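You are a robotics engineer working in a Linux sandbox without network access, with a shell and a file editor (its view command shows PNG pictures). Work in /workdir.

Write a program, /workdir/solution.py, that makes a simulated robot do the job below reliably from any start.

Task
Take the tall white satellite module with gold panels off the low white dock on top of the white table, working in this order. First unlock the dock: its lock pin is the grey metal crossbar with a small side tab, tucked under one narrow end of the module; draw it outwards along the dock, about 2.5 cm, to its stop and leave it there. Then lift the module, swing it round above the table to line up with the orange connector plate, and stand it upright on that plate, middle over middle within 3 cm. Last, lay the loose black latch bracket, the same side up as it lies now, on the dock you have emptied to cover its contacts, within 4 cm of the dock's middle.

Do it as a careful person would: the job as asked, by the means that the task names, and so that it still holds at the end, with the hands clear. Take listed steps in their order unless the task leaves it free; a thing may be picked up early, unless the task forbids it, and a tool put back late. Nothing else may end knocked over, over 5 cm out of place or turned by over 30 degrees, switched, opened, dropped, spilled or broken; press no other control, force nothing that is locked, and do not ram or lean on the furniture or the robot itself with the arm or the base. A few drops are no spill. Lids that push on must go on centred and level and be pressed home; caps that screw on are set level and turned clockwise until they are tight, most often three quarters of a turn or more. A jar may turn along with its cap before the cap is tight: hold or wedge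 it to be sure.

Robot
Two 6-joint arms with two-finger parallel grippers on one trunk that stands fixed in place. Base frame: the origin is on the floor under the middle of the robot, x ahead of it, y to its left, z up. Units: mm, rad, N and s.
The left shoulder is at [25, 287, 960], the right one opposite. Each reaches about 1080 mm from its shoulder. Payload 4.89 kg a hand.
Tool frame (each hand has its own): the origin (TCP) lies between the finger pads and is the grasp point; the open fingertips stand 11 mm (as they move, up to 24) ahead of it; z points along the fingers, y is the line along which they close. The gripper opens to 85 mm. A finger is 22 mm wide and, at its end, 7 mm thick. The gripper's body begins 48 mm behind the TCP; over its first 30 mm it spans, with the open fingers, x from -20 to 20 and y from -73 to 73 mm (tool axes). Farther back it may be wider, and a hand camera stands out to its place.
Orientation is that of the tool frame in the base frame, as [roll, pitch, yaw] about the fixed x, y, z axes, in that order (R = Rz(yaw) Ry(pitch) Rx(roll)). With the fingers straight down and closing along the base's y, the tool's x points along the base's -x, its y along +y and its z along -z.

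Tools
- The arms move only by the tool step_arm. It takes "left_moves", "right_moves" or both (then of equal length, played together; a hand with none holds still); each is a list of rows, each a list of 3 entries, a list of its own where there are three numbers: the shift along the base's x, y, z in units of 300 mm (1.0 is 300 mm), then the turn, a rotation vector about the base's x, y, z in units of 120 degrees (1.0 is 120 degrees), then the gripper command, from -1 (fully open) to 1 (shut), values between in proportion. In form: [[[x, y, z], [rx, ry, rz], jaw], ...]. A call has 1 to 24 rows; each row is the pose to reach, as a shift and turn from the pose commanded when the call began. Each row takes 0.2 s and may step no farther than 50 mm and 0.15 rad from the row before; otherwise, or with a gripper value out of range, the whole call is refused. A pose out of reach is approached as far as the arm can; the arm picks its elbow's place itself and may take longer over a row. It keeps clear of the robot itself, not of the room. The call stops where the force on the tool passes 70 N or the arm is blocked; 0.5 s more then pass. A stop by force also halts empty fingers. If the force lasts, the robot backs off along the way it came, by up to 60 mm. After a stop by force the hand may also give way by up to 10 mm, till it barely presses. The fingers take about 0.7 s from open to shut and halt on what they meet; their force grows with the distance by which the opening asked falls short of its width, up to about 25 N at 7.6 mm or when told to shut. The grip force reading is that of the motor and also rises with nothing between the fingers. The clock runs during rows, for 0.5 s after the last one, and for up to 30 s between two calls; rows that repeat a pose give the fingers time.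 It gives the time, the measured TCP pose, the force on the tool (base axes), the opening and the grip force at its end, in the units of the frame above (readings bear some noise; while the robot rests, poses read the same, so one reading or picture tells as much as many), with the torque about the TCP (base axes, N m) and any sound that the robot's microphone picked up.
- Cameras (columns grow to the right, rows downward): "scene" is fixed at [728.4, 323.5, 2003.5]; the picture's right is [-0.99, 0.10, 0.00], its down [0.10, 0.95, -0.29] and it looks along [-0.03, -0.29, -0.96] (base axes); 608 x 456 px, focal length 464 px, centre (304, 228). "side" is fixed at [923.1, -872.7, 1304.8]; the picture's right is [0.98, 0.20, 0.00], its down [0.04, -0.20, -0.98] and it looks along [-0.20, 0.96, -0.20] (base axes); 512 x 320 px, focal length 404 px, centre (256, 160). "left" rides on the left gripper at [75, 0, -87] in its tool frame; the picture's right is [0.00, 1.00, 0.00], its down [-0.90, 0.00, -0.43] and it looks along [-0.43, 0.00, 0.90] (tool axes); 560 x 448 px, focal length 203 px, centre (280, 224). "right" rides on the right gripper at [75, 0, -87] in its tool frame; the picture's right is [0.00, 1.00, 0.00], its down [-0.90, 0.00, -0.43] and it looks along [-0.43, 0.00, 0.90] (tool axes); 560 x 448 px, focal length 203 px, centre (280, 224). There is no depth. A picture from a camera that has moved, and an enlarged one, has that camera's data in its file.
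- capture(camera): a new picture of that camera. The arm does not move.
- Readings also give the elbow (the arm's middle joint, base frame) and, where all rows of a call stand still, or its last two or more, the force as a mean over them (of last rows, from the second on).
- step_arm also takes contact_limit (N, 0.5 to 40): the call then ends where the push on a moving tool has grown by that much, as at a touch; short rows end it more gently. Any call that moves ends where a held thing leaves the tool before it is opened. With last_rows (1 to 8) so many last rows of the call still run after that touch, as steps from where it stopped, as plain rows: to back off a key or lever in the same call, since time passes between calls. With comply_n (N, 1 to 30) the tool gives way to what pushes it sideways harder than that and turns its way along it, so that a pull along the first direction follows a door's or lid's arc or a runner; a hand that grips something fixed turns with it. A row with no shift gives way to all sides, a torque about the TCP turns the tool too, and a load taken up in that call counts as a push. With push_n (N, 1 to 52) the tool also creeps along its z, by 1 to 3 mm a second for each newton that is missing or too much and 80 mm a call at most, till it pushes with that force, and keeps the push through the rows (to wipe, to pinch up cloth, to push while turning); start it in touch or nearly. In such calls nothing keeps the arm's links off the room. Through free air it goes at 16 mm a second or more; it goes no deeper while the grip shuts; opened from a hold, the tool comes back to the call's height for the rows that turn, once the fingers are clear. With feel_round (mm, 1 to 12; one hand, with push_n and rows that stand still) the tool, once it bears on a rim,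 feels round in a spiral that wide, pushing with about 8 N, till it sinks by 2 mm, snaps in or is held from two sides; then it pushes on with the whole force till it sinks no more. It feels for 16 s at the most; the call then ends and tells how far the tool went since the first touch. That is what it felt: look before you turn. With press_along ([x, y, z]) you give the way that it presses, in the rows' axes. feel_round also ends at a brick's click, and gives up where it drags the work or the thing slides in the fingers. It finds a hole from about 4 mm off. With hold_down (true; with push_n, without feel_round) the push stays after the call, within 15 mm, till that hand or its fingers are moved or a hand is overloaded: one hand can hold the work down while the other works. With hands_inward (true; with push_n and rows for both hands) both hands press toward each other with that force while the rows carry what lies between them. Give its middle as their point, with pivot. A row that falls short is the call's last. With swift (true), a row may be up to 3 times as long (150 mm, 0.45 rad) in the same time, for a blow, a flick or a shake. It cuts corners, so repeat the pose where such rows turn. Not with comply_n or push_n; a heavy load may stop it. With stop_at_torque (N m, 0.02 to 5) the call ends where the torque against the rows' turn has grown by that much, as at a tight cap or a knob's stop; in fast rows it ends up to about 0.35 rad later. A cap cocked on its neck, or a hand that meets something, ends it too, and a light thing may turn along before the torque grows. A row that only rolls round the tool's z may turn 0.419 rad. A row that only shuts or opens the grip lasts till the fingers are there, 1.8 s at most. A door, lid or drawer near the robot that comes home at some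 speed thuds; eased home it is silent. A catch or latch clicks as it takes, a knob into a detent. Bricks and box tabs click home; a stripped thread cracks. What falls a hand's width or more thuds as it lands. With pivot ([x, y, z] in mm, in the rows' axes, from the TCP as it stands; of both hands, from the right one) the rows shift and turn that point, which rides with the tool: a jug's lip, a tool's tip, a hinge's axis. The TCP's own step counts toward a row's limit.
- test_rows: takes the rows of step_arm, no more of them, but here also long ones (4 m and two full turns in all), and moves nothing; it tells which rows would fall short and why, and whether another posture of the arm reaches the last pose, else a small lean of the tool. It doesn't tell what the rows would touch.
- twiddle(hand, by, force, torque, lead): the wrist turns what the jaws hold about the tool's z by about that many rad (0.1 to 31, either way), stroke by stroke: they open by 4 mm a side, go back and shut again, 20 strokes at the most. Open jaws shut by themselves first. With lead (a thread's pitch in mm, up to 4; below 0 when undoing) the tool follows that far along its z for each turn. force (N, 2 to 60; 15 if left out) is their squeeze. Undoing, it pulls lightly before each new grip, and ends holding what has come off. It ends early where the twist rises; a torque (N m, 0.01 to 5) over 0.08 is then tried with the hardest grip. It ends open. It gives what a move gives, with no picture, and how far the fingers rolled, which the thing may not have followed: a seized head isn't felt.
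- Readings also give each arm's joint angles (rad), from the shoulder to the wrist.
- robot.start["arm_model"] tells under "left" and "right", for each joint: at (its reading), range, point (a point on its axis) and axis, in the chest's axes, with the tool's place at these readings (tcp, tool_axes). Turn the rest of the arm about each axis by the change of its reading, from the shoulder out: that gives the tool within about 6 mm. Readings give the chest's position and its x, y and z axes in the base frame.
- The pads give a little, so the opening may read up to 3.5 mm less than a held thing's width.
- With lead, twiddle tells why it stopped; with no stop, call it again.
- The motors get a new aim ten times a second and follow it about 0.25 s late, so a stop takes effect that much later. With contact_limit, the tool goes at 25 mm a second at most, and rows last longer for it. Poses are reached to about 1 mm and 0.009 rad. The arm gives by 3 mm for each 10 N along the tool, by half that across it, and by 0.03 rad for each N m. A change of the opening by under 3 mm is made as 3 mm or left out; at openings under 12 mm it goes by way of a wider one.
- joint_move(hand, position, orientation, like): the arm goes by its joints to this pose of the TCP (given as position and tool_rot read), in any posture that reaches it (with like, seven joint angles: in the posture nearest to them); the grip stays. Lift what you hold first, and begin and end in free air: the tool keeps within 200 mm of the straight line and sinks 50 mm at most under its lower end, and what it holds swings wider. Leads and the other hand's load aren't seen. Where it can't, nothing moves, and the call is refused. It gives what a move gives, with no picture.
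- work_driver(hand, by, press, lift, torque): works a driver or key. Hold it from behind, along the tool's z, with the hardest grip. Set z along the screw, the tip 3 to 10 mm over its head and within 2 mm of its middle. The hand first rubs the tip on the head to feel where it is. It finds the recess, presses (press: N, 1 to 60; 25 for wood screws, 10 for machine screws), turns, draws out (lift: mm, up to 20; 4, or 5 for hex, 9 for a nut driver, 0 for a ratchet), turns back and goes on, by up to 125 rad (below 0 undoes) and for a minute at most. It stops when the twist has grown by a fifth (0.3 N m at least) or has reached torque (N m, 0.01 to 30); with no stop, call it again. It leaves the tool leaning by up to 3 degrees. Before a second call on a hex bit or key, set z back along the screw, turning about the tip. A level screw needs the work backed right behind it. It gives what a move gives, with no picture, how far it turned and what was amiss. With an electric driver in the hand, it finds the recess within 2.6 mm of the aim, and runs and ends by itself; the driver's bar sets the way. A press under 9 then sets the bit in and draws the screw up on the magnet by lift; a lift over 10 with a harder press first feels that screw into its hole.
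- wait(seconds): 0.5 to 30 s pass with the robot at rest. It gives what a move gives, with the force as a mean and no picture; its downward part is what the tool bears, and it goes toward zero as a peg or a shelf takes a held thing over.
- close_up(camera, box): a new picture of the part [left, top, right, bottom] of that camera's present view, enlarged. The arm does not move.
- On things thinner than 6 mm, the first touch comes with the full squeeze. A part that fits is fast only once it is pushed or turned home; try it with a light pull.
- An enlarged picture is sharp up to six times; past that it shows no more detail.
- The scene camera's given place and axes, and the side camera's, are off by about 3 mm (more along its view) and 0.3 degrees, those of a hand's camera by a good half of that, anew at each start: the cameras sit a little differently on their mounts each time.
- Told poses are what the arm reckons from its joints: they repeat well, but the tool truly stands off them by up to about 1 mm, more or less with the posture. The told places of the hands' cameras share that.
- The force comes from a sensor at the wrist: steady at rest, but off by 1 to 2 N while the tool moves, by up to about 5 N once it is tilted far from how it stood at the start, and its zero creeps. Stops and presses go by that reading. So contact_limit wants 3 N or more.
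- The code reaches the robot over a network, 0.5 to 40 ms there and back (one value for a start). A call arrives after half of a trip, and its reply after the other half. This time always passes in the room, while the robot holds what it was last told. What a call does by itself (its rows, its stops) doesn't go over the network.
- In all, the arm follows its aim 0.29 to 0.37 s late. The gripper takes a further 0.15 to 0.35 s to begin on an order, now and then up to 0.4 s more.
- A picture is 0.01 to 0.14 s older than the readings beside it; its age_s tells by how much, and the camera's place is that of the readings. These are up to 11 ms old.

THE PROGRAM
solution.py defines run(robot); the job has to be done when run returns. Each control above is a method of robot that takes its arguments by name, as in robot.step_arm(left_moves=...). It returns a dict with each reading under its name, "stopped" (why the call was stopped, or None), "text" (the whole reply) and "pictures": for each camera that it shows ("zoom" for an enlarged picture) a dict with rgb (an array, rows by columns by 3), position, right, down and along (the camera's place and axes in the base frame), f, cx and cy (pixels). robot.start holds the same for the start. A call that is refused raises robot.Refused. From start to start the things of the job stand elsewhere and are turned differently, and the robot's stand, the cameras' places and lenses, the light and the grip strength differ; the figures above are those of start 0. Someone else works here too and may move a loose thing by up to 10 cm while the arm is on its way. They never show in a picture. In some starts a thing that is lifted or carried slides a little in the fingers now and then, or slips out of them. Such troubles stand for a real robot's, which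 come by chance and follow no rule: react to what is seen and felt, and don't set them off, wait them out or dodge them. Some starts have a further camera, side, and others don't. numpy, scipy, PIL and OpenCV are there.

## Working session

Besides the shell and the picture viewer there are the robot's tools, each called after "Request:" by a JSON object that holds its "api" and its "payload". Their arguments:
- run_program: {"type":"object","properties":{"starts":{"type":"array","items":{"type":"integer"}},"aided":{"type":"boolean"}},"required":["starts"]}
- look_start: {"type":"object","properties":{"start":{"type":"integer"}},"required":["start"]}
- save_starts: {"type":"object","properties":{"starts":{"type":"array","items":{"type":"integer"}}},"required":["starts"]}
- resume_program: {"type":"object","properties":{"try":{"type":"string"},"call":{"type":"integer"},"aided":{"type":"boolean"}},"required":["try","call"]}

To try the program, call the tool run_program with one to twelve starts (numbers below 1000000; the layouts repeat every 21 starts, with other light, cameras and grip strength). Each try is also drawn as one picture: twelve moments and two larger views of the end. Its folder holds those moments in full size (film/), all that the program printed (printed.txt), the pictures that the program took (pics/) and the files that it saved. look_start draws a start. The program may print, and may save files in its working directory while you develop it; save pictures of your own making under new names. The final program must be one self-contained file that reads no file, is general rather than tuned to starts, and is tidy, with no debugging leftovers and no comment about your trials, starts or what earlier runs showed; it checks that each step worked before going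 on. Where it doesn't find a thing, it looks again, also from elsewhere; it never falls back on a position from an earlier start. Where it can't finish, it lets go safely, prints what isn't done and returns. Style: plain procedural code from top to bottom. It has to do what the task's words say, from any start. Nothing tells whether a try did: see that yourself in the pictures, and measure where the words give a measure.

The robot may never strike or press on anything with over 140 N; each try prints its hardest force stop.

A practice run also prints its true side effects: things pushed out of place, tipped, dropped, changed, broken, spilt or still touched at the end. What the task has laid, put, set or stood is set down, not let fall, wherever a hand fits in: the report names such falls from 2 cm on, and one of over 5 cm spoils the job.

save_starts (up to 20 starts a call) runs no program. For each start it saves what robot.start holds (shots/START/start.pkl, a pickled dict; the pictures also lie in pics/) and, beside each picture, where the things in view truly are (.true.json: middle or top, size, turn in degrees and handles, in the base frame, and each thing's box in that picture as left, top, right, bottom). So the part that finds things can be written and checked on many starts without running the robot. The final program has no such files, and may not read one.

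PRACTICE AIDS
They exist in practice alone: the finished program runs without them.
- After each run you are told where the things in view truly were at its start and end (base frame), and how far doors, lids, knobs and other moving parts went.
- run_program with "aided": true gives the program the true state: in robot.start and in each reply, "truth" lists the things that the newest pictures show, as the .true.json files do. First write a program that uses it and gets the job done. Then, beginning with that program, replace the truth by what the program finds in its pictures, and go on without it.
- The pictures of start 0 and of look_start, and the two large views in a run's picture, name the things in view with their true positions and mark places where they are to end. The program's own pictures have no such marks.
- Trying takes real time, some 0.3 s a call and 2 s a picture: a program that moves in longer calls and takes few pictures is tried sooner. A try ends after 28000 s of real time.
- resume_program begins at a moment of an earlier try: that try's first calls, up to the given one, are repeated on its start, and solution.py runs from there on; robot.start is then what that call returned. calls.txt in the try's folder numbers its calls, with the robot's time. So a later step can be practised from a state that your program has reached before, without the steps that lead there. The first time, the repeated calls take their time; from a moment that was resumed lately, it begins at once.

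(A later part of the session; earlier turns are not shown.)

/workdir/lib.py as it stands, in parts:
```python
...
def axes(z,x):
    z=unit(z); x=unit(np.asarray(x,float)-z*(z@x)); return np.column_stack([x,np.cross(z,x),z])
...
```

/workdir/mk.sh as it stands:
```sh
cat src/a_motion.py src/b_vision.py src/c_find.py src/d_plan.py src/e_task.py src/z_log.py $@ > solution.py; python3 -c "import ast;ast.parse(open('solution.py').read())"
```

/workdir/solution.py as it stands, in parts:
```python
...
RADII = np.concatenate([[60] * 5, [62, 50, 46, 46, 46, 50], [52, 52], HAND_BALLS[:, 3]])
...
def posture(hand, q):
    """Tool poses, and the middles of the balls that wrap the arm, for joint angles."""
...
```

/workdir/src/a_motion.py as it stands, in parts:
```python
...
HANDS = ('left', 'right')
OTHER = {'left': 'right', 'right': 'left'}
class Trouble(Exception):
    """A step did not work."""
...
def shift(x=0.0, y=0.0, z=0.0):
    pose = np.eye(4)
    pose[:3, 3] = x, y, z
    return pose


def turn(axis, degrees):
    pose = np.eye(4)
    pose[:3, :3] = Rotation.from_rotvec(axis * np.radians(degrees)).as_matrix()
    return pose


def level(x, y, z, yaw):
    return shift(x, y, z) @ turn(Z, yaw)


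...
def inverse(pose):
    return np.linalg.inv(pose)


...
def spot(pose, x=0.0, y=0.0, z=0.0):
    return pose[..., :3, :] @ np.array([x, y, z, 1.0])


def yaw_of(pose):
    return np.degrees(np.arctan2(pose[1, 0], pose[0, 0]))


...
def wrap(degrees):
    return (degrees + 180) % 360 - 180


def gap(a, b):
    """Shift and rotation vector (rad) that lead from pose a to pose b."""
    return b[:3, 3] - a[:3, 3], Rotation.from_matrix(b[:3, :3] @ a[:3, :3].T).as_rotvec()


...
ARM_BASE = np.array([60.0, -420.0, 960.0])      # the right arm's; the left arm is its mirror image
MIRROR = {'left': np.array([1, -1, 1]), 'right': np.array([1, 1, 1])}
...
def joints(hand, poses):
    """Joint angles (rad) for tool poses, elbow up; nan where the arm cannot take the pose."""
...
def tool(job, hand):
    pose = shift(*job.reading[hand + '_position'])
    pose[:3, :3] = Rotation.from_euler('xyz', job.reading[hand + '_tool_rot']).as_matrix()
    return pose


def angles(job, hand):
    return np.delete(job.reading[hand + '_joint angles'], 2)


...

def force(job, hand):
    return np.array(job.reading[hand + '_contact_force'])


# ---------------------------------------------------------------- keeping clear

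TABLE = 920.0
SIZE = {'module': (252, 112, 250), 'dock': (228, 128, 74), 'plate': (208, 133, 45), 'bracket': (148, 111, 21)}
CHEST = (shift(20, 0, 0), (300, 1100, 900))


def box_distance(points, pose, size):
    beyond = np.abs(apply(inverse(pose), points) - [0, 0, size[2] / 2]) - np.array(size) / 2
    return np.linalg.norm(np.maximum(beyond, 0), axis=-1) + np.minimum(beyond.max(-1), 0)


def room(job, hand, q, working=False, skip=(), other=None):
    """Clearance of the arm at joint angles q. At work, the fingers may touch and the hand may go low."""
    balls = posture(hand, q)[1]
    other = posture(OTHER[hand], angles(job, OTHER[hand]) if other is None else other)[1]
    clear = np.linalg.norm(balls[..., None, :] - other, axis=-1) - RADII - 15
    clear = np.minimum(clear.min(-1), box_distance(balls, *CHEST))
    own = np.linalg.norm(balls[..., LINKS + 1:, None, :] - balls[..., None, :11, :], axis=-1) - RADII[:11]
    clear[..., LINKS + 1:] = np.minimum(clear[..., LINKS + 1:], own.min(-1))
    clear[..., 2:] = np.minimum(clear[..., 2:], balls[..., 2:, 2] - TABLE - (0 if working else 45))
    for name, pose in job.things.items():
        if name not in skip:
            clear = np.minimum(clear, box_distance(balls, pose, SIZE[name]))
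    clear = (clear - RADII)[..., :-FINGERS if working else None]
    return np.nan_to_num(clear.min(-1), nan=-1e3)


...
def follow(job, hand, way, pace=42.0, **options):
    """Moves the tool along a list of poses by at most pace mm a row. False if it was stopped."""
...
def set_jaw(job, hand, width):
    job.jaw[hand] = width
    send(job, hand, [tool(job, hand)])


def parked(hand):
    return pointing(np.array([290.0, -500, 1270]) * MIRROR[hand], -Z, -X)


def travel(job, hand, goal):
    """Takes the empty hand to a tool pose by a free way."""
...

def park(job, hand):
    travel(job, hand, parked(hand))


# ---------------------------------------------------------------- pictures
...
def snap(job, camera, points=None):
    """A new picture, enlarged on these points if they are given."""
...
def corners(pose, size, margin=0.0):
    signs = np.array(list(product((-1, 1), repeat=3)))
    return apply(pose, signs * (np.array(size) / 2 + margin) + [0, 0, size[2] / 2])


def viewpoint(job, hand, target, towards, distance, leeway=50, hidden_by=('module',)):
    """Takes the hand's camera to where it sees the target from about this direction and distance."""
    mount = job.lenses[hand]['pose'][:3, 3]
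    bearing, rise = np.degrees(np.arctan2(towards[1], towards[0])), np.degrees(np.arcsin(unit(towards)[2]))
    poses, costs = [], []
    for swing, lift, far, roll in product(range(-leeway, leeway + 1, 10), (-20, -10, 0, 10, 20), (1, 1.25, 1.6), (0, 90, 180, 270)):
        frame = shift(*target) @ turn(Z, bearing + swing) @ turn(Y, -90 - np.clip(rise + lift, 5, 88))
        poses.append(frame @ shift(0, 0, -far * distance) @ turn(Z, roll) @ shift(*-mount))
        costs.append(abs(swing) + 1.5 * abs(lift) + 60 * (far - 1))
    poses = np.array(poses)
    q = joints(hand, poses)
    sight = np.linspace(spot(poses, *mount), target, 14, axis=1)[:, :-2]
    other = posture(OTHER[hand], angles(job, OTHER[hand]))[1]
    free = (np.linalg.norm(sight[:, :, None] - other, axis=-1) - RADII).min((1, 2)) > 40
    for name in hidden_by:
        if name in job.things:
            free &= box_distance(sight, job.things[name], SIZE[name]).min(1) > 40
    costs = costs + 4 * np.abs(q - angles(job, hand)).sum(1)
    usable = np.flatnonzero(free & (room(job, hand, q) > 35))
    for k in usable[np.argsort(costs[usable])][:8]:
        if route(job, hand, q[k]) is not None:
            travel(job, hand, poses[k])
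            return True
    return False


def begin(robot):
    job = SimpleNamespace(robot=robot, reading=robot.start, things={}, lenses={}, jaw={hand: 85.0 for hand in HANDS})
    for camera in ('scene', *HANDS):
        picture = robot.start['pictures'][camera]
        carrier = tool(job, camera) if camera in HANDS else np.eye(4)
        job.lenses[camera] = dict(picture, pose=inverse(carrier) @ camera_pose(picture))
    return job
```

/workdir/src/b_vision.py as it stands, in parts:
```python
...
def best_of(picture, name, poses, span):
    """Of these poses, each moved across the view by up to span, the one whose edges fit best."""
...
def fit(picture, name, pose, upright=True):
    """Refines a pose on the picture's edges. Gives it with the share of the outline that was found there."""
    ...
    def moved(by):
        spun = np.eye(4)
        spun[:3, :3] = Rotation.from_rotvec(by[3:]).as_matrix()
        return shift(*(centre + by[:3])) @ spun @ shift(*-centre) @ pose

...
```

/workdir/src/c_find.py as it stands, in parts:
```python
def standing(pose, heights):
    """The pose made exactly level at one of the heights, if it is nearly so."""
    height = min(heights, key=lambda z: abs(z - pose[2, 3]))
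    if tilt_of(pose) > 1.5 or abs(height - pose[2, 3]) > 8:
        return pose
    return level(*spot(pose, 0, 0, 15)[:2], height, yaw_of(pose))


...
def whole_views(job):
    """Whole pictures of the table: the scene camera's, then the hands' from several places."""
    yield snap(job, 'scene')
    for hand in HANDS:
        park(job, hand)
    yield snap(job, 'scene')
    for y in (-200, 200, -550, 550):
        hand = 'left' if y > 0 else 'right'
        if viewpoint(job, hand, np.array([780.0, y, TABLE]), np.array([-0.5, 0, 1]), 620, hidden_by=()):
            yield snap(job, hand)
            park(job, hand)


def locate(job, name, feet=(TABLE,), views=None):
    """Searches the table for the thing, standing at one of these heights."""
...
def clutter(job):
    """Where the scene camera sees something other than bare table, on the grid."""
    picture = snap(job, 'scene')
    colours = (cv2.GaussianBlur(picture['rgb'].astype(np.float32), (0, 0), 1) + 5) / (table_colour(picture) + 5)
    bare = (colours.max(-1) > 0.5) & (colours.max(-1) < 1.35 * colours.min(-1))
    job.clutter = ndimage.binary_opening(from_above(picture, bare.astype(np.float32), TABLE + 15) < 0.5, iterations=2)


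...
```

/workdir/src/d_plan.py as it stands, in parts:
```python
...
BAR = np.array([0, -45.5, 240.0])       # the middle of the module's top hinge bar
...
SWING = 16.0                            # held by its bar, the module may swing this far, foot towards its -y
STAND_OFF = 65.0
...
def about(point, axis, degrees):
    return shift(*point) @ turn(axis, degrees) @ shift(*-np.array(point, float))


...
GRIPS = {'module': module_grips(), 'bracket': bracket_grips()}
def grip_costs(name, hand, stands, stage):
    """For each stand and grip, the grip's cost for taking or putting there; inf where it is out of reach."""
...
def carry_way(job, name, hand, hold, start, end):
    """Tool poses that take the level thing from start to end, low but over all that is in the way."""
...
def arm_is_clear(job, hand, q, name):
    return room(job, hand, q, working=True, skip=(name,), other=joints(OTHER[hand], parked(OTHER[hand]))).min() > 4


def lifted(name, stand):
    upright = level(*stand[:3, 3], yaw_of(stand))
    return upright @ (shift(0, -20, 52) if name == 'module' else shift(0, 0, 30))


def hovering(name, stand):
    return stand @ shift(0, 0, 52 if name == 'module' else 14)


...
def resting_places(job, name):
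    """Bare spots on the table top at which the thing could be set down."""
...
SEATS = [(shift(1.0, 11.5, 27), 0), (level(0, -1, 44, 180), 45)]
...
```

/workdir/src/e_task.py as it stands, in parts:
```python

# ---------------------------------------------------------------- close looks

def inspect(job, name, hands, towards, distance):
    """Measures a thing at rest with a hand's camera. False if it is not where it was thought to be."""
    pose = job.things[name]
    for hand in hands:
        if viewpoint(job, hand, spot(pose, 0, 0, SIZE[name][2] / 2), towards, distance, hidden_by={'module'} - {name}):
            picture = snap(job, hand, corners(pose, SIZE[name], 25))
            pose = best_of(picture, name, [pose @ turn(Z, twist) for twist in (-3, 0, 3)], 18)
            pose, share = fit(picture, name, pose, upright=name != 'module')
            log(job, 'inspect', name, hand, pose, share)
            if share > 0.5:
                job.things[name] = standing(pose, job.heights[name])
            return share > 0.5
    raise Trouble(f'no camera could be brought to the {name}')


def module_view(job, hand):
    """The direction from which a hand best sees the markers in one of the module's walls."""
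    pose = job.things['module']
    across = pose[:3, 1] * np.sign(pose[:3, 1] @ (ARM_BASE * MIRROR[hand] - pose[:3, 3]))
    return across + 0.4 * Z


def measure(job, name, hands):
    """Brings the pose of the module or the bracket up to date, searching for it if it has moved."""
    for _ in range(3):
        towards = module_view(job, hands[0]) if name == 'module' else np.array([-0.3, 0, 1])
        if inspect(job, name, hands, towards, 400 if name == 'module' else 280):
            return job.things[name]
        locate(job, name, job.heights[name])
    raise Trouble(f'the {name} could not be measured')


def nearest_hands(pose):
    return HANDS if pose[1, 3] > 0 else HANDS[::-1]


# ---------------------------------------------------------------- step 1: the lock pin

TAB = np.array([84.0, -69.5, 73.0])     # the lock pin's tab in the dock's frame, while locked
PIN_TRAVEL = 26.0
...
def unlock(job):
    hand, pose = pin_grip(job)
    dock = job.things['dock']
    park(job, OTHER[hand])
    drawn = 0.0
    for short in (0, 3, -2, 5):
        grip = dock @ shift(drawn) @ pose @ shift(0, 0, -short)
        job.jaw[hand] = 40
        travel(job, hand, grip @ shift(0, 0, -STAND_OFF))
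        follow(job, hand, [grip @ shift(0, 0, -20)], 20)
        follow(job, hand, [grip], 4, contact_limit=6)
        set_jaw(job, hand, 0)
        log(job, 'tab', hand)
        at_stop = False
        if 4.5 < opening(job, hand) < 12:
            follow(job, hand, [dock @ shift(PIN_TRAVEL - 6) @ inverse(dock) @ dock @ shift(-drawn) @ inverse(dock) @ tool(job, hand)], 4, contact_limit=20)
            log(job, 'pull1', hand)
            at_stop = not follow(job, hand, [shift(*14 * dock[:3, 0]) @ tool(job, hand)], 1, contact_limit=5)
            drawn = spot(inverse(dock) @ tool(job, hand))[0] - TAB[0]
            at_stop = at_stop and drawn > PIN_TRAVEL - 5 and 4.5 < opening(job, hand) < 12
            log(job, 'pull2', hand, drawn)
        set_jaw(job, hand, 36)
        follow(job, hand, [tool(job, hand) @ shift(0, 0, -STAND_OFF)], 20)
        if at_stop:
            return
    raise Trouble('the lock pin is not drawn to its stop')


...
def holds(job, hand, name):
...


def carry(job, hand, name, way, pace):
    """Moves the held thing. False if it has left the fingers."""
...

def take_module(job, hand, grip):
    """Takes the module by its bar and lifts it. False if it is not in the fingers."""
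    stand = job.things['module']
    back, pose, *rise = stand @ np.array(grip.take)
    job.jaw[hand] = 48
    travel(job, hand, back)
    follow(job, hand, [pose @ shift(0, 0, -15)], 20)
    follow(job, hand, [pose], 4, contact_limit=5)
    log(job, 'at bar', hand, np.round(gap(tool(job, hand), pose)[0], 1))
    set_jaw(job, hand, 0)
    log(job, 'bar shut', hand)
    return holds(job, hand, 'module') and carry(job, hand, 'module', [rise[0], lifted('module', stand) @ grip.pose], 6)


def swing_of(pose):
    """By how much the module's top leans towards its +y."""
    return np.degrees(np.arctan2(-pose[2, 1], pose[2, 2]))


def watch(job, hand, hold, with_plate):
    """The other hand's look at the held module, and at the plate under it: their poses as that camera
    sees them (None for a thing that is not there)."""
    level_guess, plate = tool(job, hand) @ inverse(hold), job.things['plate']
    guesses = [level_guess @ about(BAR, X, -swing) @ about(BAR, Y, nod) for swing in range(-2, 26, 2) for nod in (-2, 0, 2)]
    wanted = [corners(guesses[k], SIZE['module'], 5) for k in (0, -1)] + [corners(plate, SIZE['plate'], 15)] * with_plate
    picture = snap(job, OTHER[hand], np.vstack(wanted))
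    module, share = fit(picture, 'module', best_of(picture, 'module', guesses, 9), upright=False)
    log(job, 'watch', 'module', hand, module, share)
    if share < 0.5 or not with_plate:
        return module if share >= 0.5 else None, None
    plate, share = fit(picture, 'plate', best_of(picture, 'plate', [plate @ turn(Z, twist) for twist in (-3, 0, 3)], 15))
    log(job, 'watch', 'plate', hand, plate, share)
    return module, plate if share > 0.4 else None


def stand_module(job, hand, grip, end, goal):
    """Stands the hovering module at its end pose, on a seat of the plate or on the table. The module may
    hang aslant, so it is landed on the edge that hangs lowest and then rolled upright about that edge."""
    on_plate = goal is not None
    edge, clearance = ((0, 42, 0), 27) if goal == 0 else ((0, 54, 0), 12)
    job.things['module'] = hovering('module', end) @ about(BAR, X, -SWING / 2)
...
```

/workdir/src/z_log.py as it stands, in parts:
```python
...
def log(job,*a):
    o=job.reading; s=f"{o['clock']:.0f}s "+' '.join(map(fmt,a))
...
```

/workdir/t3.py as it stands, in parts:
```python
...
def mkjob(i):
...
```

```bash
cd /workdir; cat t3.py; cat src/x_grip.py; cat src/x_r.py; cat util.py; cat vz.py; ls runs | tail -5; ls runs/$(ls runs | tail -1)
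```

```text
from vz import *
import time,sys
NAMES={'module':'satellite module','dock':'corner dock','plate':'spare connector plate','bracket':'small latch bracket'}
def mkjob(i):
    s=util.start(i); T=util.truth(i)
    job=begin(SimpleNamespace(start=s,capture=lambda camera:s))
    job.things={k:level(*T[n]['centre'][:2],T[n]['foot_top_z'][0],T[n]['yaw']) for k,n in NAMES.items()}
    job.first_seen=dict(job.things); clutter(job); return job
if __name__=='__main__':
  for i in range(21):
    job=mkjob(i); line=[]; t=time.time()
    for name,ref,G in (('module','plate',SEATS),('bracket','dock',BEDS)):
        for leg in range(3):
            try: hand,grip,end,goal=plan(job,name,[(job.things[ref]@p,c) for p,c in G])
            except Trouble as e: line.append(str(e)); break
            line.append(f"{name[0]}:{hand[0]}{grip.label} c{job.note[0]:.0f} ->"+(f"goal{wrap(yaw_of(G[goal][0])):.0f}" if goal is not None else f"{end[:2,3].round()} {yaw_of(end):.0f}"))
            job.things[name]=end
            if goal is not None: break
    print(i,' | '.join(line),round(time.time()-t,1))

TESTS=[(35,0),(15,0),(45,0),(40,-40),(30,30),(20,-30),(25,-50),(5,0),(10,-40)]
def run(robot):
    job=begin(robot); job.heights={'module':(975,TABLE,TABLE+27,TABLE+44),'bracket':(TABLE,993)}
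    for h in HANDS: park(job,h)
    locate(job,'module',(975,)); locate(job,'plate'); locate(job,'bracket'); clutter(job)
    M=measure(job,'module',nearest_hands(job.things['module']))
    job.things['dock']=level(*M[:2,3],TABLE,yaw_of(M))
    unlock(job)
    hand='left'
    end=job.things['dock']@level(-235,-235,0,0)
    for n,lab in enumerate(TESTS):
        ks=[k for k,g in enumerate(GRIPS['module']) if g.label==lab and np.isfinite(grip_costs('module',hand,[job.things['module']],'take')[0,k])]
        if not ks: log(job,'skip',lab); continue
        g=GRIPS['module'][ks[0]]; log(job,'=== TEST',lab)
        start=job.things['module']
        def inhand(tag):
            m,_=watch(job,hand,g.pose,False)
            if m is not None:
                up=tool(job,hand)@inverse(g.pose)
                log(job,'   '+tag,hand,(spot(inverse(up)@m,*BAR)-BAR).round(1),'sw',round(swing_of(m),1),'nod',round(np.degrees(np.arcsin(m[2,0])),1))
        if n==0:
            park(job,'right')
            ok=take_module(job,hand,g) and carry(job,hand,'module',carry_way(job,'module',hand,g.pose,lifted('module',start),hovering('module',end)),10); log(job,'carried',hand)
        else:
            back,pose,*_=start@np.array(g.take); job.jaw[hand]=48; travel(job,hand,back)
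            follow(job, hand, [pose @ shift(0, 0, -15)], 20); follow(job, hand, [pose], 4, contact_limit=5); set_jaw(job,hand,0); inhand('shut')
            ok=carry(job,hand,'module',[shift(0,0,36)@pose],5)
            if ok: inhand('lifted')
            here=tool(job,hand)
            for pace in (10,20):
                for d in (start[:3,0]*40+start[:3,1]*0,start[:3,1]*50):
                    ok=ok and carry(job,hand,'module',[shift(*d)@here],pace) and carry(job,hand,'module',[here],pace)
                if ok: inhand(f'shaken{pace}')
        if ok: ok=stand_module(job,hand,g,end,None)
        if not ok and holds(job,hand,'module'): log(job,'give up'); return
        if not ok: log(job,'LOST',hand)
        withdraw(job,hand,'module')
        measure(job,'module',('right','left'))
def run(robot):
    job=SimpleNamespace(robot=robot,reading=robot.start,jaw={'left':0,'right':85},things={})
    hand='left'; here=tool(job,hand); u,v=turn(Z,-107)[:3,0],turn(Z,-107)[:3,1]
    print(tool(job,'right')[:3,3],angles(job,'right'))
    for d in (u*40,0*u,v*50,0*u,v*50,v*50,0*u,0*u):
        follow(job,hand,[shift(*d)@here],10)
        print(d.round(),(tool(job,hand)[:3,3]-here[:3,3]).round(1),angles(job,hand),job.reading['clock'],job.reading['stopped'])
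    print(job.reading['text'])
import json,pickle,numpy as np,cv2,glob
from PIL import Image,ImageDraw
def loadpic(f):
    f=f.replace('.png','').replace('.json','')
    j=json.load(open(f+'.json')); p={k:(np.array(v,float) if isinstance(v,list) else v) for k,v in j.items()}
    p['rgb']=np.array(Image.open(f+'.png').convert('RGB')); return p
def proj(p,P):
    d=np.asarray(P,float)-p['position']; z=d@p['along']
    return np.stack([p['cx']+p['f']*(d@p['right'])/z,p['cy']+p['f']*(d@p['down'])/z],-1)
def frame(c,yaw):
    a=np.radians(yaw); R=np.array([[np.cos(a),-np.sin(a),0],[np.sin(a),np.cos(a),0],[0,0,1]])
    return R,np.array([c[0],c[1],0.])
def ortho(p,R,t,axis,val,ra,rb,s=3,grid=10):
    # plane local axis=val; horizontal coordinate a, vertical b (up)
    a=np.arange(ra[0],ra[1],1/s); b=np.arange(rb[1],rb[0],-1/s)
    A,B=np.meshgrid(a,b); V=np.full_like(A,val)
    L=np.stack({2:[A,B,V],1:[A,V,B],0:[V,A,B]}[axis],-1)
    uv=(proj(p,L@R.T+t)-0.5).astype(np.float32)
    im=cv2.remap(p['rgb'],uv[...,0],uv[...,1],cv2.INTER_CUBIC)
    I=Image.fromarray(im); D=ImageDraw.Draw(I,'RGBA')
    if grid:
      for x in range(int(np.ceil(ra[0]/grid))*grid,int(ra[1]),grid):
        D.line([((x-ra[0])*s,0),((x-ra[0])*s,I.height)],fill=(255,0,0,110 if x%50==0 else 35))
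        if x%20==0: D.text(((x-ra[0])*s+1,0),str(x),fill=(255,0,0))
      for y in range(int(np.ceil(rb[0]/grid))*grid,int(rb[1]),grid):
        D.line([(0,(rb[1]-y)*s),(I.width,(rb[1]-y)*s)],fill=(255,0,0,110 if y%50==0 else 35))
        if y%20==0: D.text((0,(rb[1]-y)*s),str(y),fill=(255,0,0))
    return I
def mont(ims,cols,out):
    ims=[Image.fromarray(i) if isinstance(i,np.ndarray) else i for i in ims]
    w=max(i.width for i in ims);h=max(i.height for i in ims)
    M=Image.new('RGB',(w*cols,h*((len(ims)+cols-1)//cols)))
    for k,i in enumerate(ims): M.paste(i,(w*(k%cols),h*(k//cols)))
    M.save(out)
def truth(i):
    T={}
    for f in glob.glob(f'shots/{i}/pics/*.true.json'):
        for t in json.load(open(f))['things']: T[t['name']]=t
    return T
def start(i): return pickle.load(open(f'shots/{i}/start.pkl','rb'))
from solution import *
import solution as S
from PIL import Image
import util,pickle,glob
def draw(p,name,pose,shapes=None,span=2):
    im=p['rgb'].copy()
    pts,n,seen,found=edges(p,name,pose,span); px=project(p,apply(pose,pts))
    miss=np.abs(dot(px-seen,n))
    for a,f,m in zip(px,found,miss):
        cv2.circle(im,tuple(int(v) for v in np.round(a*8)),10,(0,255,0) if f and m<max(1,.8*scale(p,pose)) else (255,255,0) if f else (255,0,255),-1,cv2.LINE_AA,3)
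    return im
def views():
    out=[]
    for d in sorted(glob.glob('runs/*/views.pkl')):
        th,vs=pickle.load(open(d,'rb'))
        for i,(n,p) in enumerate(vs):
            if n!='all': out.append((d.split('/')[1]+':'+str(i),n,p,th[n]))
    return out
025_start43
025_start64
025_start85
026_start43
027_start43
calls.txt
film
film.png
log.txt
pics
printed.txt
solution.py
```

View /workdir/start0/pics/000_scene.png

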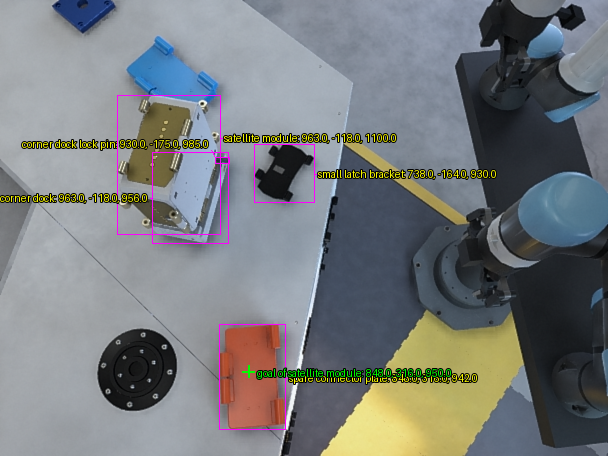

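View /workdir/start0/pics/000_side.png

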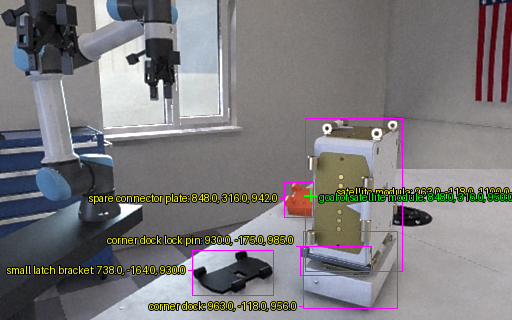

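```bash
cd /workdir; sh mk.sh; cat > t6.py <<'E'
from t3 import *
for i in range(21):
    job=mkjob(i); T=job.things; D=inverse(T['dock'])
    f=lambda p:f"({p[0,3]:.0f},{p[1,3]:.0f},{yaw_of(p):.0f})"
    print(i,'dock',f(T['dock']),'plate',f(T['plate']),'rel',f(D@T['plate']),'bracket',f(T['bracket']),'rel',f(D@T['bracket']))
E
python3 t6.py; python3 t3.py
```

```text
0 dock (963,-118,-107) plate (848,316,-91) rel (-381,-237,16) bracket (738,-164,56) rel (110,-202,163)
1 dock (892,94,-107) plate (812,670,-78) rel (-527,-245,29) bracket (699,144,-107) rel (9,-199,-0)
2 dock (892,-189,-107) plate (779,361,-50) rel (-493,-269,57) bracket (634,-242,-178) rel (126,-231,-71)
3 dock (1034,-189,-107) plate (967,184,-72) rel (-337,-173,35) bracket (832,-214,-153) rel (83,-186,-46)
4 dock (892,-189,-107) plate (764,268,-32) rel (-400,-256,75) bracket (747,-30,-180) rel (-110,-185,-73)
5 dock (815,447,-62) plate (474,581,-52) rel (-278,-238,10) bracket (717,267,67) rel (113,-171,129)
6 dock (892,-189,-107) plate (700,91,-30) rel (-212,-265,77) bracket (692,-188,-34) rel (58,-192,73)
7 dock (822,-472,-107) plate (813,3,-110) rel (-452,-147,-3) bracket (632,-398,-21) rel (-15,-203,86)
8 dock (915,247,-62) plate (585,409,-67) rel (-298,-215,-5) bracket (732,95,163) rel (48,-233,-135)
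9 dock (893,-401,-107) plate (774,88,-81) rel (-433,-257,26) bracket (680,-312,-23) rel (-23,-230,84)
10 dock (963,-47,-107) plate (855,360,-119) rel (-358,-222,-12) bracket (800,28,-154) rel (-24,-178,-47)
11 dock (797,35,-152) plate (903,341,-127) rel (-237,-220,25) bracket (559,158,162) rel (152,-220,-46)
12 dock (892,-260,-107) plate (740,139,145) rel (-337,-262,-108) bracket (739,-189,-122) rel (-23,-167,-15)
13 dock (822,-472,-107) plate (870,78,-178) rel (-540,-115,-71) bracket (653,-285,127) rel (-129,-216,-126)
14 dock (892,-543,-107) plate (853,-1,137) rel (-507,-196,-116) bracket (682,-434,136) rel (-43,-233,-117)
15 dock (1034,-189,-107) plate (942,349,40) rel (-488,-245,147) bracket (812,-115,178) rel (-6,-234,-75)
16 dock (893,-259,-107) plate (752,192,-171) rel (-390,-267,-64) bracket (767,-157,16) rel (-61,-150,123)
17 dock (893,-330,-107) plate (778,210,-43) rel (-483,-268,64) bracket (748,-227,84) rel (-56,-169,-169)
18 dock (822,164,-107) plate (695,575,-154) rel (-356,-242,-47) bracket (554,110,5) rel (130,-241,112)
19 dock (892,94,-107) plate (757,552,-157) rel (-399,-263,-50) bracket (783,227,93) rel (-95,-143,-160)
20 dock (892,-189,-107) plate (901,403,103) rel (-569,-164,-150) bracket (740,-174,110) rel (30,-150,-143)
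0 m:r(20, -40) c87 ->[810.  65.] -77 | m:l(15, 30) c28 ->goal0 | b:r40 c20 ->goal-180 1.1
1 m:l(25, 0) c41 ->goal0 | b:l-30 c26 ->goal-165 1.8
2 m:r(5, -30) c49 ->[768.  89.] -107 | m:l(0, 10) c1 ->goal0 | b:r10 c1 ->goal-180 2.0
3 no arm can move the module where it has to go | no arm can move the bracket where it has to go 4.3
4 m:r(5, -30) c53 ->[ 694. -222.] -92 | m:l(0, 30) c8 ->goal0 | b:r10 c1 ->goal-180 1.1
5 m:l(0, 20) c3 ->goal0 | b:l0 c0 ->goal-180 0.0
6 m:r(25, 0) c41 ->goal0 | b:r10 c1 ->goal-180 1.3
7 m:r(0, -40) c13 ->goal0 | b:r0 c0 ->goal-180 0.1
8 m:l(5, 30) c13 ->goal0 | no arm can move the bracket where it has to go 0.1
9 m:r(20, -40) c43 ->goal0 | b:r0 c0 ->goal-180 1.2
10 m:l(45, 10) c96 ->goal0 | b:r-5 c59 ->[ 791. -130.] -77 | b:r40 c25 ->goal175 2.2
11 m:l(5, -40) c19 ->goal0 | b:l0 c0 ->goal-180 0.0
12 m:r(30, 10) c98 ->goal-180 | b:r0 c0 ->goal-180 1.6
13 m:r(5, -10) c51 ->[ 746. -104.] 178 | m:l(5, -30) c13 ->goal0 | b:r0 c0 ->goal-180 1.4
14 m:r(15, 0) c100 ->[ 816. -175.] -47 | m:l(0, 40) c58 ->goal-180 | b:r0 c0 ->goal-180 4.6
15 m:r(40, -40) c175 ->[923.  64.] -92 | m:l(35, -10) c111 ->goal-180 | b:r0 c79 ->[ 862. -272.] 73 | b:r45 c45 ->goal160 10.3
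16 m:r(40, 20) c128 ->goal-180 | b:r0 c0 ->goal-180 0.0
17 m:r(5, -30) c60 ->[825.  -6.] -137 | m:l(15, 0) c21 ->goal0 | b:r0 c0 ->goal-180 1.3
18 m:l(10, 0) c12 ->goal0 | b:l0 c0 ->goal-180 0.0
19 m:l(25, 0) c41 ->goal0 | b:r40 c20 ->goal-180 0.7
20 m:r(5, -30) c123 ->[833.  28.] -122 | m:l(20, 30) c82 ->goal-180 | b:r10 c1 ->goal-180 4.2
```

```bash
cd /workdir; cat runs/027_start43/printed.txt | head -30; python3 -c "
from solution import *
L=posture('left',np.array([-0.213,0.223,1.23,1.69,1.44,1.07]))[1]; R=posture('right',np.array([1.01,.55,1.26,2.92,2.14,.26]))[1]
d=np.linalg.norm(L[:,None]-R,axis=-1)-RADII[:,None]-RADII
i,j=np.unravel_index(d.argmin(),d.shape); print(d.min(),i,j,L[i],R[j]); print(np.sort(d.ravel())[:8].round())
import json,glob
for f in glob.glob('shots/0/pics/*scene.true.json'): print(open(f).read()[:2500])
"
```

```text
[ 496.4  286.5 1229. ] [1.014 0.55  1.26  2.923 2.14  0.258]
[-12. -38.   0.] [-12.1 -38.3   1. ] [-0.18   0.113  1.358  1.71   1.449  1.101] 83.8 None
[-0. -0.  0.] [ 0.6  0.1 -0.1] [-0.243  0.141  1.326  1.698  1.433  1.038] 85.6 None
[ 48. -15.   0.] [ 33.7 -10.7  -0.5] [-0.213  0.223  1.232  1.693  1.44   1.07 ] 87.3 None
[-0. -0.  0.] [-0.9 -0.4 -0.3] [-0.243  0.138  1.332  1.702  1.435  1.038] 89.0 None
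[ 48. -15.   0.] [32.8 -9.6  0.3] [-0.213  0.223  1.23   1.688  1.442  1.068] 90.7 None
[ 48. -15.   0.] [32.7 -9.4  0.3] [-0.213  0.223  1.23   1.688  1.442  1.068] 91.6 None
[-0. -0.  0.] [0.1 0.1 0.1] [-0.243  0.141  1.328  1.7    1.435  1.038] 93.3 None
[-0. -0.  0.] [ 0.4 -0.7 -0.4] [-0.244  0.145  1.323  1.691  1.431  1.038] 94.2 None
clock: 94.2
left_position: [684.9, 402.5, 1209.2]
left_tool_rot: [-2.878, -0.005, -1.874]
left_contact_force: [1.0, -0.4, -13.6]
left_torque: [0.3, 0.78, -0.02]
left_opening: 22.0
left_finger_force: 31.7
left_joint angles: [-0.244, 0.145, 0.0, 1.323, 1.691, 1.431, 1.038]
left_elbow: [121.1, 428.0, 1380.9]
right_position: [496.4, 286.5, 1229.0]
right_tool_rot: [-3.14, 1.189, -2.744]
right_contact_force: [1.2, 2.6, 0.6]
right_torque: [-0.29, 0.21, -0.27]
right_opening: 85.2
right_finger_force: 0.1
right_joint angles: [1.014, 0.55, 0.0, 1.26, 2.923, 2.14, 0.258]
right_elbow: [171.1, -227.8, 1321.9]
left joints allow a turn about the tool's z of: [4.014, -1.92]
chest position: [0.2, 0.2, 959.9]
chest axes: [[1.0, 0.0, -0.0003], [0.0, 1.0, -0.0001], [0.0003, 0.0001, 1.0]]
50.041345958505445 4 12 [ 181.03958087  304.98778054 1374.47630721] [ 290.87604995  199.54789668 1319.01660336]
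[ 50.  54.  72.  73.  96.  99. 101. 107.]
{"time_s": 0.0, "things": [{"name": "corner dock lock pin", "centre": [930.0, -175.0, 985.0], "handles": [[872.0, -178.0, 992.0]], "moves": "slides", "axis": [0.3, 0.95, 0.0], "now": 26.0, "shut_open": [0.0, 26.0], "box": [215, 157, 229, 163]}, {"name": "satellite module", "centre": [963.0, -118.0, 1100.0], "size": [250.0, 110.0, 250.0], "yaw": -107.0, "tilt": 0, "foot_top_z": [975.0, 1225.0], "box": [117, 95, 220, 234]}, {"name": "spare connector plate", "centre": [848.0, 316.0, 942.0], "size": [208.0, 133.0, 45.0], "yaw": -91.0, "tilt": 0, "foot_top_z": [920.0, 964.0], "box": [219, 324, 285, 429]}, {"name": "small latch bracket", "centre": [738.0, -164.0, 930.0], "size": [148.0, 111.0, 21.0], "yaw": 56.0, "tilt": 0, "foot_top_z": [920.0, 940.0], "box": [254, 144, 314, 202]}, {"name": "corner dock", "centre": [963.0, -118.0, 956.0], "size": [220.0, 124.0, 73.0], "yaw": -107.0, "tilt": 0, "foot_top_z": [920.0, 993.0], "box": [152, 152, 228, 243]}]}
```

```bash
cd /workdir; python3 - <<'E'
import re
p='src/a_motion.py'; s=open(p).read()
s=s.replace('''CHEST = (shift(20, 0, 0), (300, 1100, 900))
''','''CHEST = (shift(20, 0, 0), (300, 1100, 900))
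ARM_GAP = 60.0                                  # the robot does not let its arms come nearer than this
''')
s=s.replace('''def room(job, hand, q, working=False, skip=(), other=None):
    """Clearance of the arm at joint angles q. At work, the fingers may touch and the hand may go low."""
    balls = posture(hand, q)[1]
    other = posture(OTHER[hand], angles(job, OTHER[hand]) if other is None else other)[1]
    clear = np.linalg.norm(balls[..., None, :] - other, axis=-1) - RADII - 15
    clear = np.minimum(clear.min(-1), box_distance(balls, *CHEST))
''','''def room(job, hand, q, working=False, skip=(), others=None):
    """Clearance of the arm at joint angles q, with the other arm as it is or in each of the postures
    given. At work, the fingers may touch and the hand may go low."""
    balls = posture(hand, q)[1]
    clear = box_distance(balls, *CHEST)
    for other in posture(OTHER[hand], [angles(job, OTHER[hand])] if others is None else others)[1]:
        clear = np.minimum(clear, (np.linalg.norm(balls[..., None, :] - other, axis=-1) - RADII).min(-1) - ARM_GAP)
''')
s=s.replace('''def park(job, hand):
    travel(job, hand, parked(hand))
''','''def park(job, hand):
    if hand != job.holder:
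        travel(job, hand, parked(hand))
''')
s=s.replace('''def viewpoint(job, hand, target, towards, distance, leeway=50, hidden_by=('module',)):
    """Takes the hand's camera to where it sees the target from about this direction and distance."""
''','''def viewpoint(job, hand, target, towards, distance, hidden_by=(), others=()):
    """Takes the hand's camera to where it sees the target from about this direction and distance,
    clear of the postures that the other arm is going to take. False if there is no such place."""
    if hand == job.holder:
        return False
''')
s=s.replace('''product(range(-leeway, leeway + 1, 10), (-20, -10, 0, 10, 20), (1, 1.25, 1.6), (0, 90, 180, 270))''','''product(range(-90, 91, 10), (-20, -10, 0, 10, 20), (1, 1.25, 1.6), (0, 90, 180, 270))''')
s=s.replace('''    other = posture(OTHER[hand], angles(job, OTHER[hand]))[1]
    free = (np.linalg.norm(sight[:, :, None] - other, axis=-1) - RADII).min((1, 2)) > 40
''','''    others = np.array([angles(job, OTHER[hand]), *others])
    free = (np.linalg.norm(sight[:, :, None] - posture(OTHER[hand], others[0])[1], axis=-1) - RADII).min((1, 2)) > 40
''')
s=s.replace('''(room(job, hand, q) > 35))''','''(room(job, hand, q, others=others) > 30))''')
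s=s.replace('''    job = SimpleNamespace(robot=robot, reading=robot.start, things={}, lenses={}, jaw={hand: 85.0 for hand in HANDS})
''','''    job = SimpleNamespace(robot=robot, reading=robot.start, things={}, lenses={}, jaw=dict.fromkeys(HANDS, 85.0), holder=None)
''')
s=s.replace('''def force(job, hand):
    return np.array(job.reading[hand + '_contact_force'])
''','''def force(job, hand):
    return np.array(job.reading[hand + '_contact_force'])


def torque(job, hand):
    """The torque on the tool (N mm), in its own axes."""
    return 1000 * np.array(job.reading[hand + '_torque']) @ tool(job, hand)[:3, :3]
''')
open(p,'w').write(s)
p='src/c_find.py'; s=open(p).read()
s=s.replace(", 620, hidden_by=()):",", 620):")
open(p,'w').write(s)
p='src/d_plan.py'; s=open(p).read()
s=s.replace("other=joints(OTHER[hand], parked(OTHER[hand]))","others=[joints(OTHER[hand], parked(OTHER[hand]))]")
open(p,'w').write(s)
E
sh mk.sh; python3 t3.py
```

```text
0 m:r(20, -40) c87 ->[810.  65.] -77 | m:l(15, 30) c28 ->goal0 | b:r40 c20 ->goal-180 1.0
1 m:l(25, 0) c41 ->goal0 | b:l-30 c26 ->goal-165 1.6
2 m:r(5, -30) c49 ->[768.  89.] -107 | m:l(0, 10) c1 ->goal0 | b:r10 c1 ->goal-180 1.9
3 no arm can move the module where it has to go | no arm can move the bracket where it has to go 3.7
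4 m:r(5, -30) c53 ->[ 694. -222.] -92 | m:l(0, 30) c8 ->goal0 | b:r10 c1 ->goal-180 1.0
5 m:l(0, 20) c3 ->goal0 | b:l0 c0 ->goal-180 0.0
6 m:r(25, 0) c41 ->goal0 | b:r10 c1 ->goal-180 1.2
7 m:r(0, -40) c13 ->goal0 | b:r0 c0 ->goal-180 0.1
8 m:l(5, 30) c13 ->goal0 | no arm can move the bracket where it has to go 0.1
9 m:r(20, -40) c43 ->goal0 | b:r0 c0 ->goal-180 1.1
10 m:l(45, 10) c96 ->goal0 | b:r-5 c59 ->[ 791. -130.] -77 | b:r40 c25 ->goal175 2.1
11 m:l(5, -40) c19 ->goal0 | b:l0 c0 ->goal-180 0.0
12 m:r(30, 10) c98 ->goal-180 | b:r0 c0 ->goal-180 1.5
13 m:r(5, -10) c51 ->[ 746. -104.] 178 | m:l(5, -30) c13 ->goal0 | b:r0 c0 ->goal-180 1.3
14 m:r(15, 0) c100 ->[ 816. -175.] -47 | m:l(0, 40) c58 ->goal-180 | b:r0 c0 ->goal-180 4.5
15 m:r(40, -40) c175 ->[923.  64.] -92 | m:l(35, -10) c111 ->goal-180 | b:r0 c79 ->[ 862. -272.] 73 | b:r45 c45 ->goal160 9.6
16 m:r(40, 20) c128 ->goal-180 | b:r0 c0 ->goal-180 0.0
17 m:r(5, -30) c60 ->[825.  -6.] -137 | m:l(15, 0) c21 ->goal0 | b:r0 c0 ->goal-180 1.1
18 m:l(10, 0) c12 ->goal0 | b:l0 c0 ->goal-180 0.0
19 m:l(25, 0) c41 ->goal0 | b:r40 c20 ->goal-180 0.7
20 m:r(5, -30) c123 ->[833.  28.] -122 | m:l(20, 30) c82 ->goal-180 | b:r10 c1 ->goal-180 4.1
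```

```bash
cd /workdir; python3 - <<'E'
p='src/e_task.py'; s=open(p).read()
a=s.index("# ---------------------------------------------------------------- close looks"); b=s.index("# ---------------------------------------------------------------- step 1")
s=s[:a]+'''# ---------------------------------------------------------------- close looks

STANDS = {'module': (975, TABLE, TABLE + 27, TABLE + 44), 'plate': (TABLE,), 'bracket': (TABLE, TABLE + 73)}


def nearest_hands(pose):
    return HANDS if pose[1, 3] > 0 else HANDS[::-1]


def wall_view(hand, module):
    """The direction from which a hand best sees the markers in one of the module's walls."""
    across = module[:3, 1] * np.sign(module[:3, 1] @ (ARM_BASE * MIRROR[hand] - module[:3, 3]))
    return across + 0.4 * Z


def inspect(job, name):
    """Measures a thing at rest with a hand's camera. False if it is not where it was thought to be."""
    pose = job.things[name]
    for hand in nearest_hands(pose):
        park(job, OTHER[hand])
        view = (wall_view(hand, pose), 400) if name == 'module' else (np.array([-0.4, 0, 1]), 320, ['module'])
        if viewpoint(job, hand, spot(pose, 0, 0, SIZE[name][2] / 2), *view):
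            picture = snap(job, hand, corners(pose, SIZE[name], 25))
            pose = best_of(picture, name, [pose @ turn(Z, twist) for twist in (-3, 0, 3)], 18)
            pose, share = fit(picture, name, pose, upright=name != 'module')
            log(job, 'inspect', name, hand, pose, share)
            if share > 0.5:
                job.things[name] = standing(pose, STANDS[name])
            return share > 0.5
    raise Trouble(f'no camera could be brought to the {name}')


def measure(job, name):
    """Brings a thing's pose up to date, searching for it if it has moved."""
    for _ in range(3):
        if inspect(job, name):
            return job.things[name]
        locate(job, name, STANDS[name])
    raise Trouble(f'the {name} could not be measured')


'''+s[b:]
s=s.replace('''            follow(job, hand, [dock @ shift(PIN_TRAVEL - 6) @ inverse(dock) @ dock @ shift(-drawn) @ inverse(dock) @ tool(job, hand)], 4, contact_limit=20)
''','''            follow(job, hand, [shift(*(PIN_TRAVEL - 6 - drawn) * dock[:3, 0]) @ tool(job, hand)], 4, contact_limit=20)
''')
a=s.index("def take_module")
s=s[:a]+'''def take_module(job, hand, grip):
    """Takes the module by its bar and lifts it. False if it is not in the fingers."""
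    stand = job.things['module']
    back, pose, *rise = stand @ np.array(grip.take)
    job.jaw[hand] = 48
    travel(job, hand, back)
    follow(job, hand, [pose @ shift(0, 0, -15)], 20)
    job.tare = torque(job, hand)
    follow(job, hand, [pose], 4, contact_limit=5)
    log(job, 'at bar', hand, np.round(gap(tool(job, hand), pose)[0], 1))
    set_jaw(job, hand, 0)
    log(job, 'bar shut', hand)
    return holds(job, hand, 'module') and carry(job, hand, 'module', [rise[0], lifted('module', stand) @ grip.pose], 6)


def swing_of(pose):
    """By how much the module's top leans towards its +y."""
    return np.degrees(np.arctan2(-pose[2, 1], pose[2, 2]))


def swing_felt(job, hand, grip):
    lever = -(grip.pose[:3, :3] @ (torque(job, hand) - job.tare))[0] / 14 + grip.pose[1, 3] - BAR[1]
    return 21.6 - np.degrees(np.arcsin(np.clip(lever / 124, -1, 1)))


def watch(job, hand, hold, with_plate):
    """The other hand's look at the held module, and at the plate under it: their poses as that camera
    sees them (None for a thing that is not there)."""
    level_guess, plate = tool(job, hand) @ inverse(hold), job.things['plate']
    guesses = [level_guess @ about(BAR, X, -swing) @ about(BAR, Y, nod) for swing in range(-2, 30, 2) for nod in (-2, 0, 2)]
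    wanted = [corners(guesses[k], SIZE['module'], 5) for k in (0, -1)] + [corners(plate, SIZE['plate'], 15)] * with_plate
    picture = snap(job, OTHER[hand], np.vstack(wanted))
    module, share = fit(picture, 'module', best_of(picture, 'module', guesses, 9), upright=False)
    log(job, 'watch', 'module', hand, module, share)
    if share < 0.5 or not with_plate:
        return module if share >= 0.5 else None, None
    plate, share = fit(picture, 'plate', best_of(picture, 'plate', [plate @ turn(Z, twist) for twist in (-3, 0, 3)], 15))
    log(job, 'watch', 'plate', hand, plate, share)
    return module, plate if share > 0.4 else None


def stand_module(job, hand, grip, end, goal):
    """Stands the hovering module at its end pose, on a seat of the plate or on the table. The module may
    hang aslant, so it is landed on the edge that hangs lowest and then rolled upright about that edge."""
    on_plate = goal is not None
    edge, clearance = ((0, 42, 0), 27) if goal == 0 else ((0, 54, 0), 12)
    job.things['module'] = hovering('module', end) @ about(BAR, X, -SWING / 2)
    ahead = joints(hand, end @ np.array(grip.put))
    if not viewpoint(job, OTHER[hand], spot(end, 0, 0, 120), wall_view(OTHER[hand], end), 430, others=ahead):
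        raise Trouble('the other hand cannot watch the module')
    for offset in (0, 2.5, -2.5, 5, -5):
        for _ in range(4):
            module, plate = watch(job, hand, grip.pose, on_plate)
            if module is None or on_plate and plate is None:
                return False
            seat = level(*plate[:3, 3], yaw_of(plate)) @ SEATS[goal][0] @ shift(offset) if on_plate else end
            aim = shift(0, 0, clearance) @ seat @ about(edge, X, -swing_of(module))
            miss = spot(aim, *edge) - spot(module, *edge)
            log(job, 'miss', hand, np.round(seat[:3, :3].T @ miss, 1), round(swing_of(module), 1), 'felt', swing_felt(job, hand, grip))
            if np.linalg.norm(miss[:2]) < 1 and np.linalg.norm(gap(module, aim)[1]) < 0.015:
                break
            if not carry(job, hand, 'module', [aim @ inverse(module) @ tool(job, hand)], 10):
                return False
        above = tool(job, hand)
        follow(job, hand, [shift(0, 0, miss[2] - clearance - 8) @ above], 2, contact_limit=4)
        log(job, 'touch', hand, round(tool(job, hand)[2, 3] - above[2, 3], 1))
        if not holds(job, hand, 'module'):
            return False
        module, _ = watch(job, hand, grip.pose, False)
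        if module is not None and spot(module, *edge)[2] - seat[2, 3] < 7:
            break
        carry(job, hand, 'module', [above], 6)
    else:
        raise Trouble('the module does not seat')
    here = tool(job, hand)
    rolls = np.array([module @ about(edge, X, part) @ inverse(module) for part in np.linspace(0, swing_of(module), 9)[1:]])
    way = rolls @ here
    if not arm_is_clear(job, hand, joints(hand, [*way, way[-1] @ shift(0, 0, -STAND_OFF)]), 'module'):
        bar = spot(module, *BAR)
        way = [shift(*(spot(roll, *bar) - bar)) @ here for roll in rolls]
        log(job, 'plain roll')
    follow(job, hand, way, 6)
    log(job, 'rolled', hand)
    follow(job, hand, [shift(0, 0, -7) @ tool(job, hand)], 1, contact_limit=9)
    log(job, 'pressed', hand)
    job.things['module'] = end
    return True


def withdraw(job, hand, name):
    """Lets go and backs away."""
    set_jaw(job, hand, 48 if name == 'module' else 85)
    here = tool(job, hand)
    follow(job, hand, [here @ shift(0, 0, -STAND_OFF) if name == 'module' else shift(0, 0, 45) @ here], 15)
'''
s=s.replace("joints(hand, [*way, way[-1] @ shift(0, 0, -STAND_OFF)])","joints(hand, np.array([*way, way[-1] @ shift(0, 0, -STAND_OFF)]))")
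open(p,'w').write(s)
E
cat > src/x_grip.py <<'E'

TESTS=[(15,0),(20,0),(10,0),(15,20),(15,-30),(20,40),(25,-40),(30,30),(20,-50),(10,-40)]
def run(robot):
    job=begin(robot)
    for h in HANDS: park(job,h)
    locate(job,'module',(975,)); locate(job,'plate'); locate(job,'bracket'); clutter(job)
    M=measure(job,'module')
    job.things['dock']=level(*M[:2,3],TABLE,yaw_of(M))
    unlock(job)
    hand='left'
    end=job.things['dock']@(level(-235,-235,0,0) if yaw_of(M)<-90 else level(-40,-235,0,-30))
    if yaw_of(M)>-90:
        P=resting_places(job,'module'); P=P[np.abs(wrap(np.degrees(np.arctan2(P[:,1,0],P[:,0,0]))+75))<20]
        end=P[np.argmin(np.linalg.norm(P[:,:2,3]-[700,480],axis=1))]
    log(job,'end',end)
    for n,lab in enumerate(TESTS):
        ks=[k for k,g in enumerate(GRIPS['module']) if g.label==lab and np.isfinite(grip_costs('module',hand,[job.things['module']],'take')[0,k]+grip_costs('module',hand,[end],'put')[0,k])]
        if not ks: log(job,'skip',lab); continue
        g=GRIPS['module'][ks[0]]; log(job,'=== TEST',lab)
        start=job.things['module']
        def inhand(tag):
            m,_=watch(job,hand,g.pose,False)
            if m is not None:
                up=tool(job,hand)@inverse(g.pose)
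                log(job,'   '+tag,hand,(spot(inverse(up)@m,*BAR)-BAR).round(1),'sw',round(swing_of(m),1),'felt',round(swing_felt(job,hand,g),1),'nod',round(np.degrees(np.arcsin(m[2,0])),1))
        if n==0:
            park(job,'right')
            ok=take_module(job,hand,g) and carry(job,hand,'module',carry_way(job,'module',hand,g.pose,lifted('module',start),hovering('module',end)),10); log(job,'carried',hand)
        else:
            viewpoint(job,'right',spot(end,0,0,120),wall_view('right',end),430,others=joints(hand,start@np.array(g.put)))
            back,pose,*_=start@np.array(g.take); job.jaw[hand]=48; travel(job,hand,back)
            follow(job, hand, [pose @ shift(0, 0, -15)], 20); job.tare=torque(job,hand); follow(job, hand, [pose], 4, contact_limit=5); set_jaw(job,hand,0); inhand('shut')
            ok=carry(job,hand,'module',[shift(0,0,36)@pose],5)
            if ok: inhand('lifted')
            here=tool(job,hand)
            for pace in (12,):
                for d in (start[:3,0]*40+start[:3,1]*0,start[:3,1]*50):
                    ok=ok and carry(job,hand,'module',[shift(*d)@here],pace) and carry(job,hand,'module',[here],pace)
                if ok: inhand(f'shaken{pace}')
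        if ok: ok=stand_module(job,hand,g,end,None)
        if not ok and holds(job,hand,'module'): log(job,'give up'); return
        if not ok: log(job,'LOST',hand)
        withdraw(job,hand,'module')
        measure(job,'module')
E
sh mk.sh src/x_grip.py
```

```text
(no output)
```

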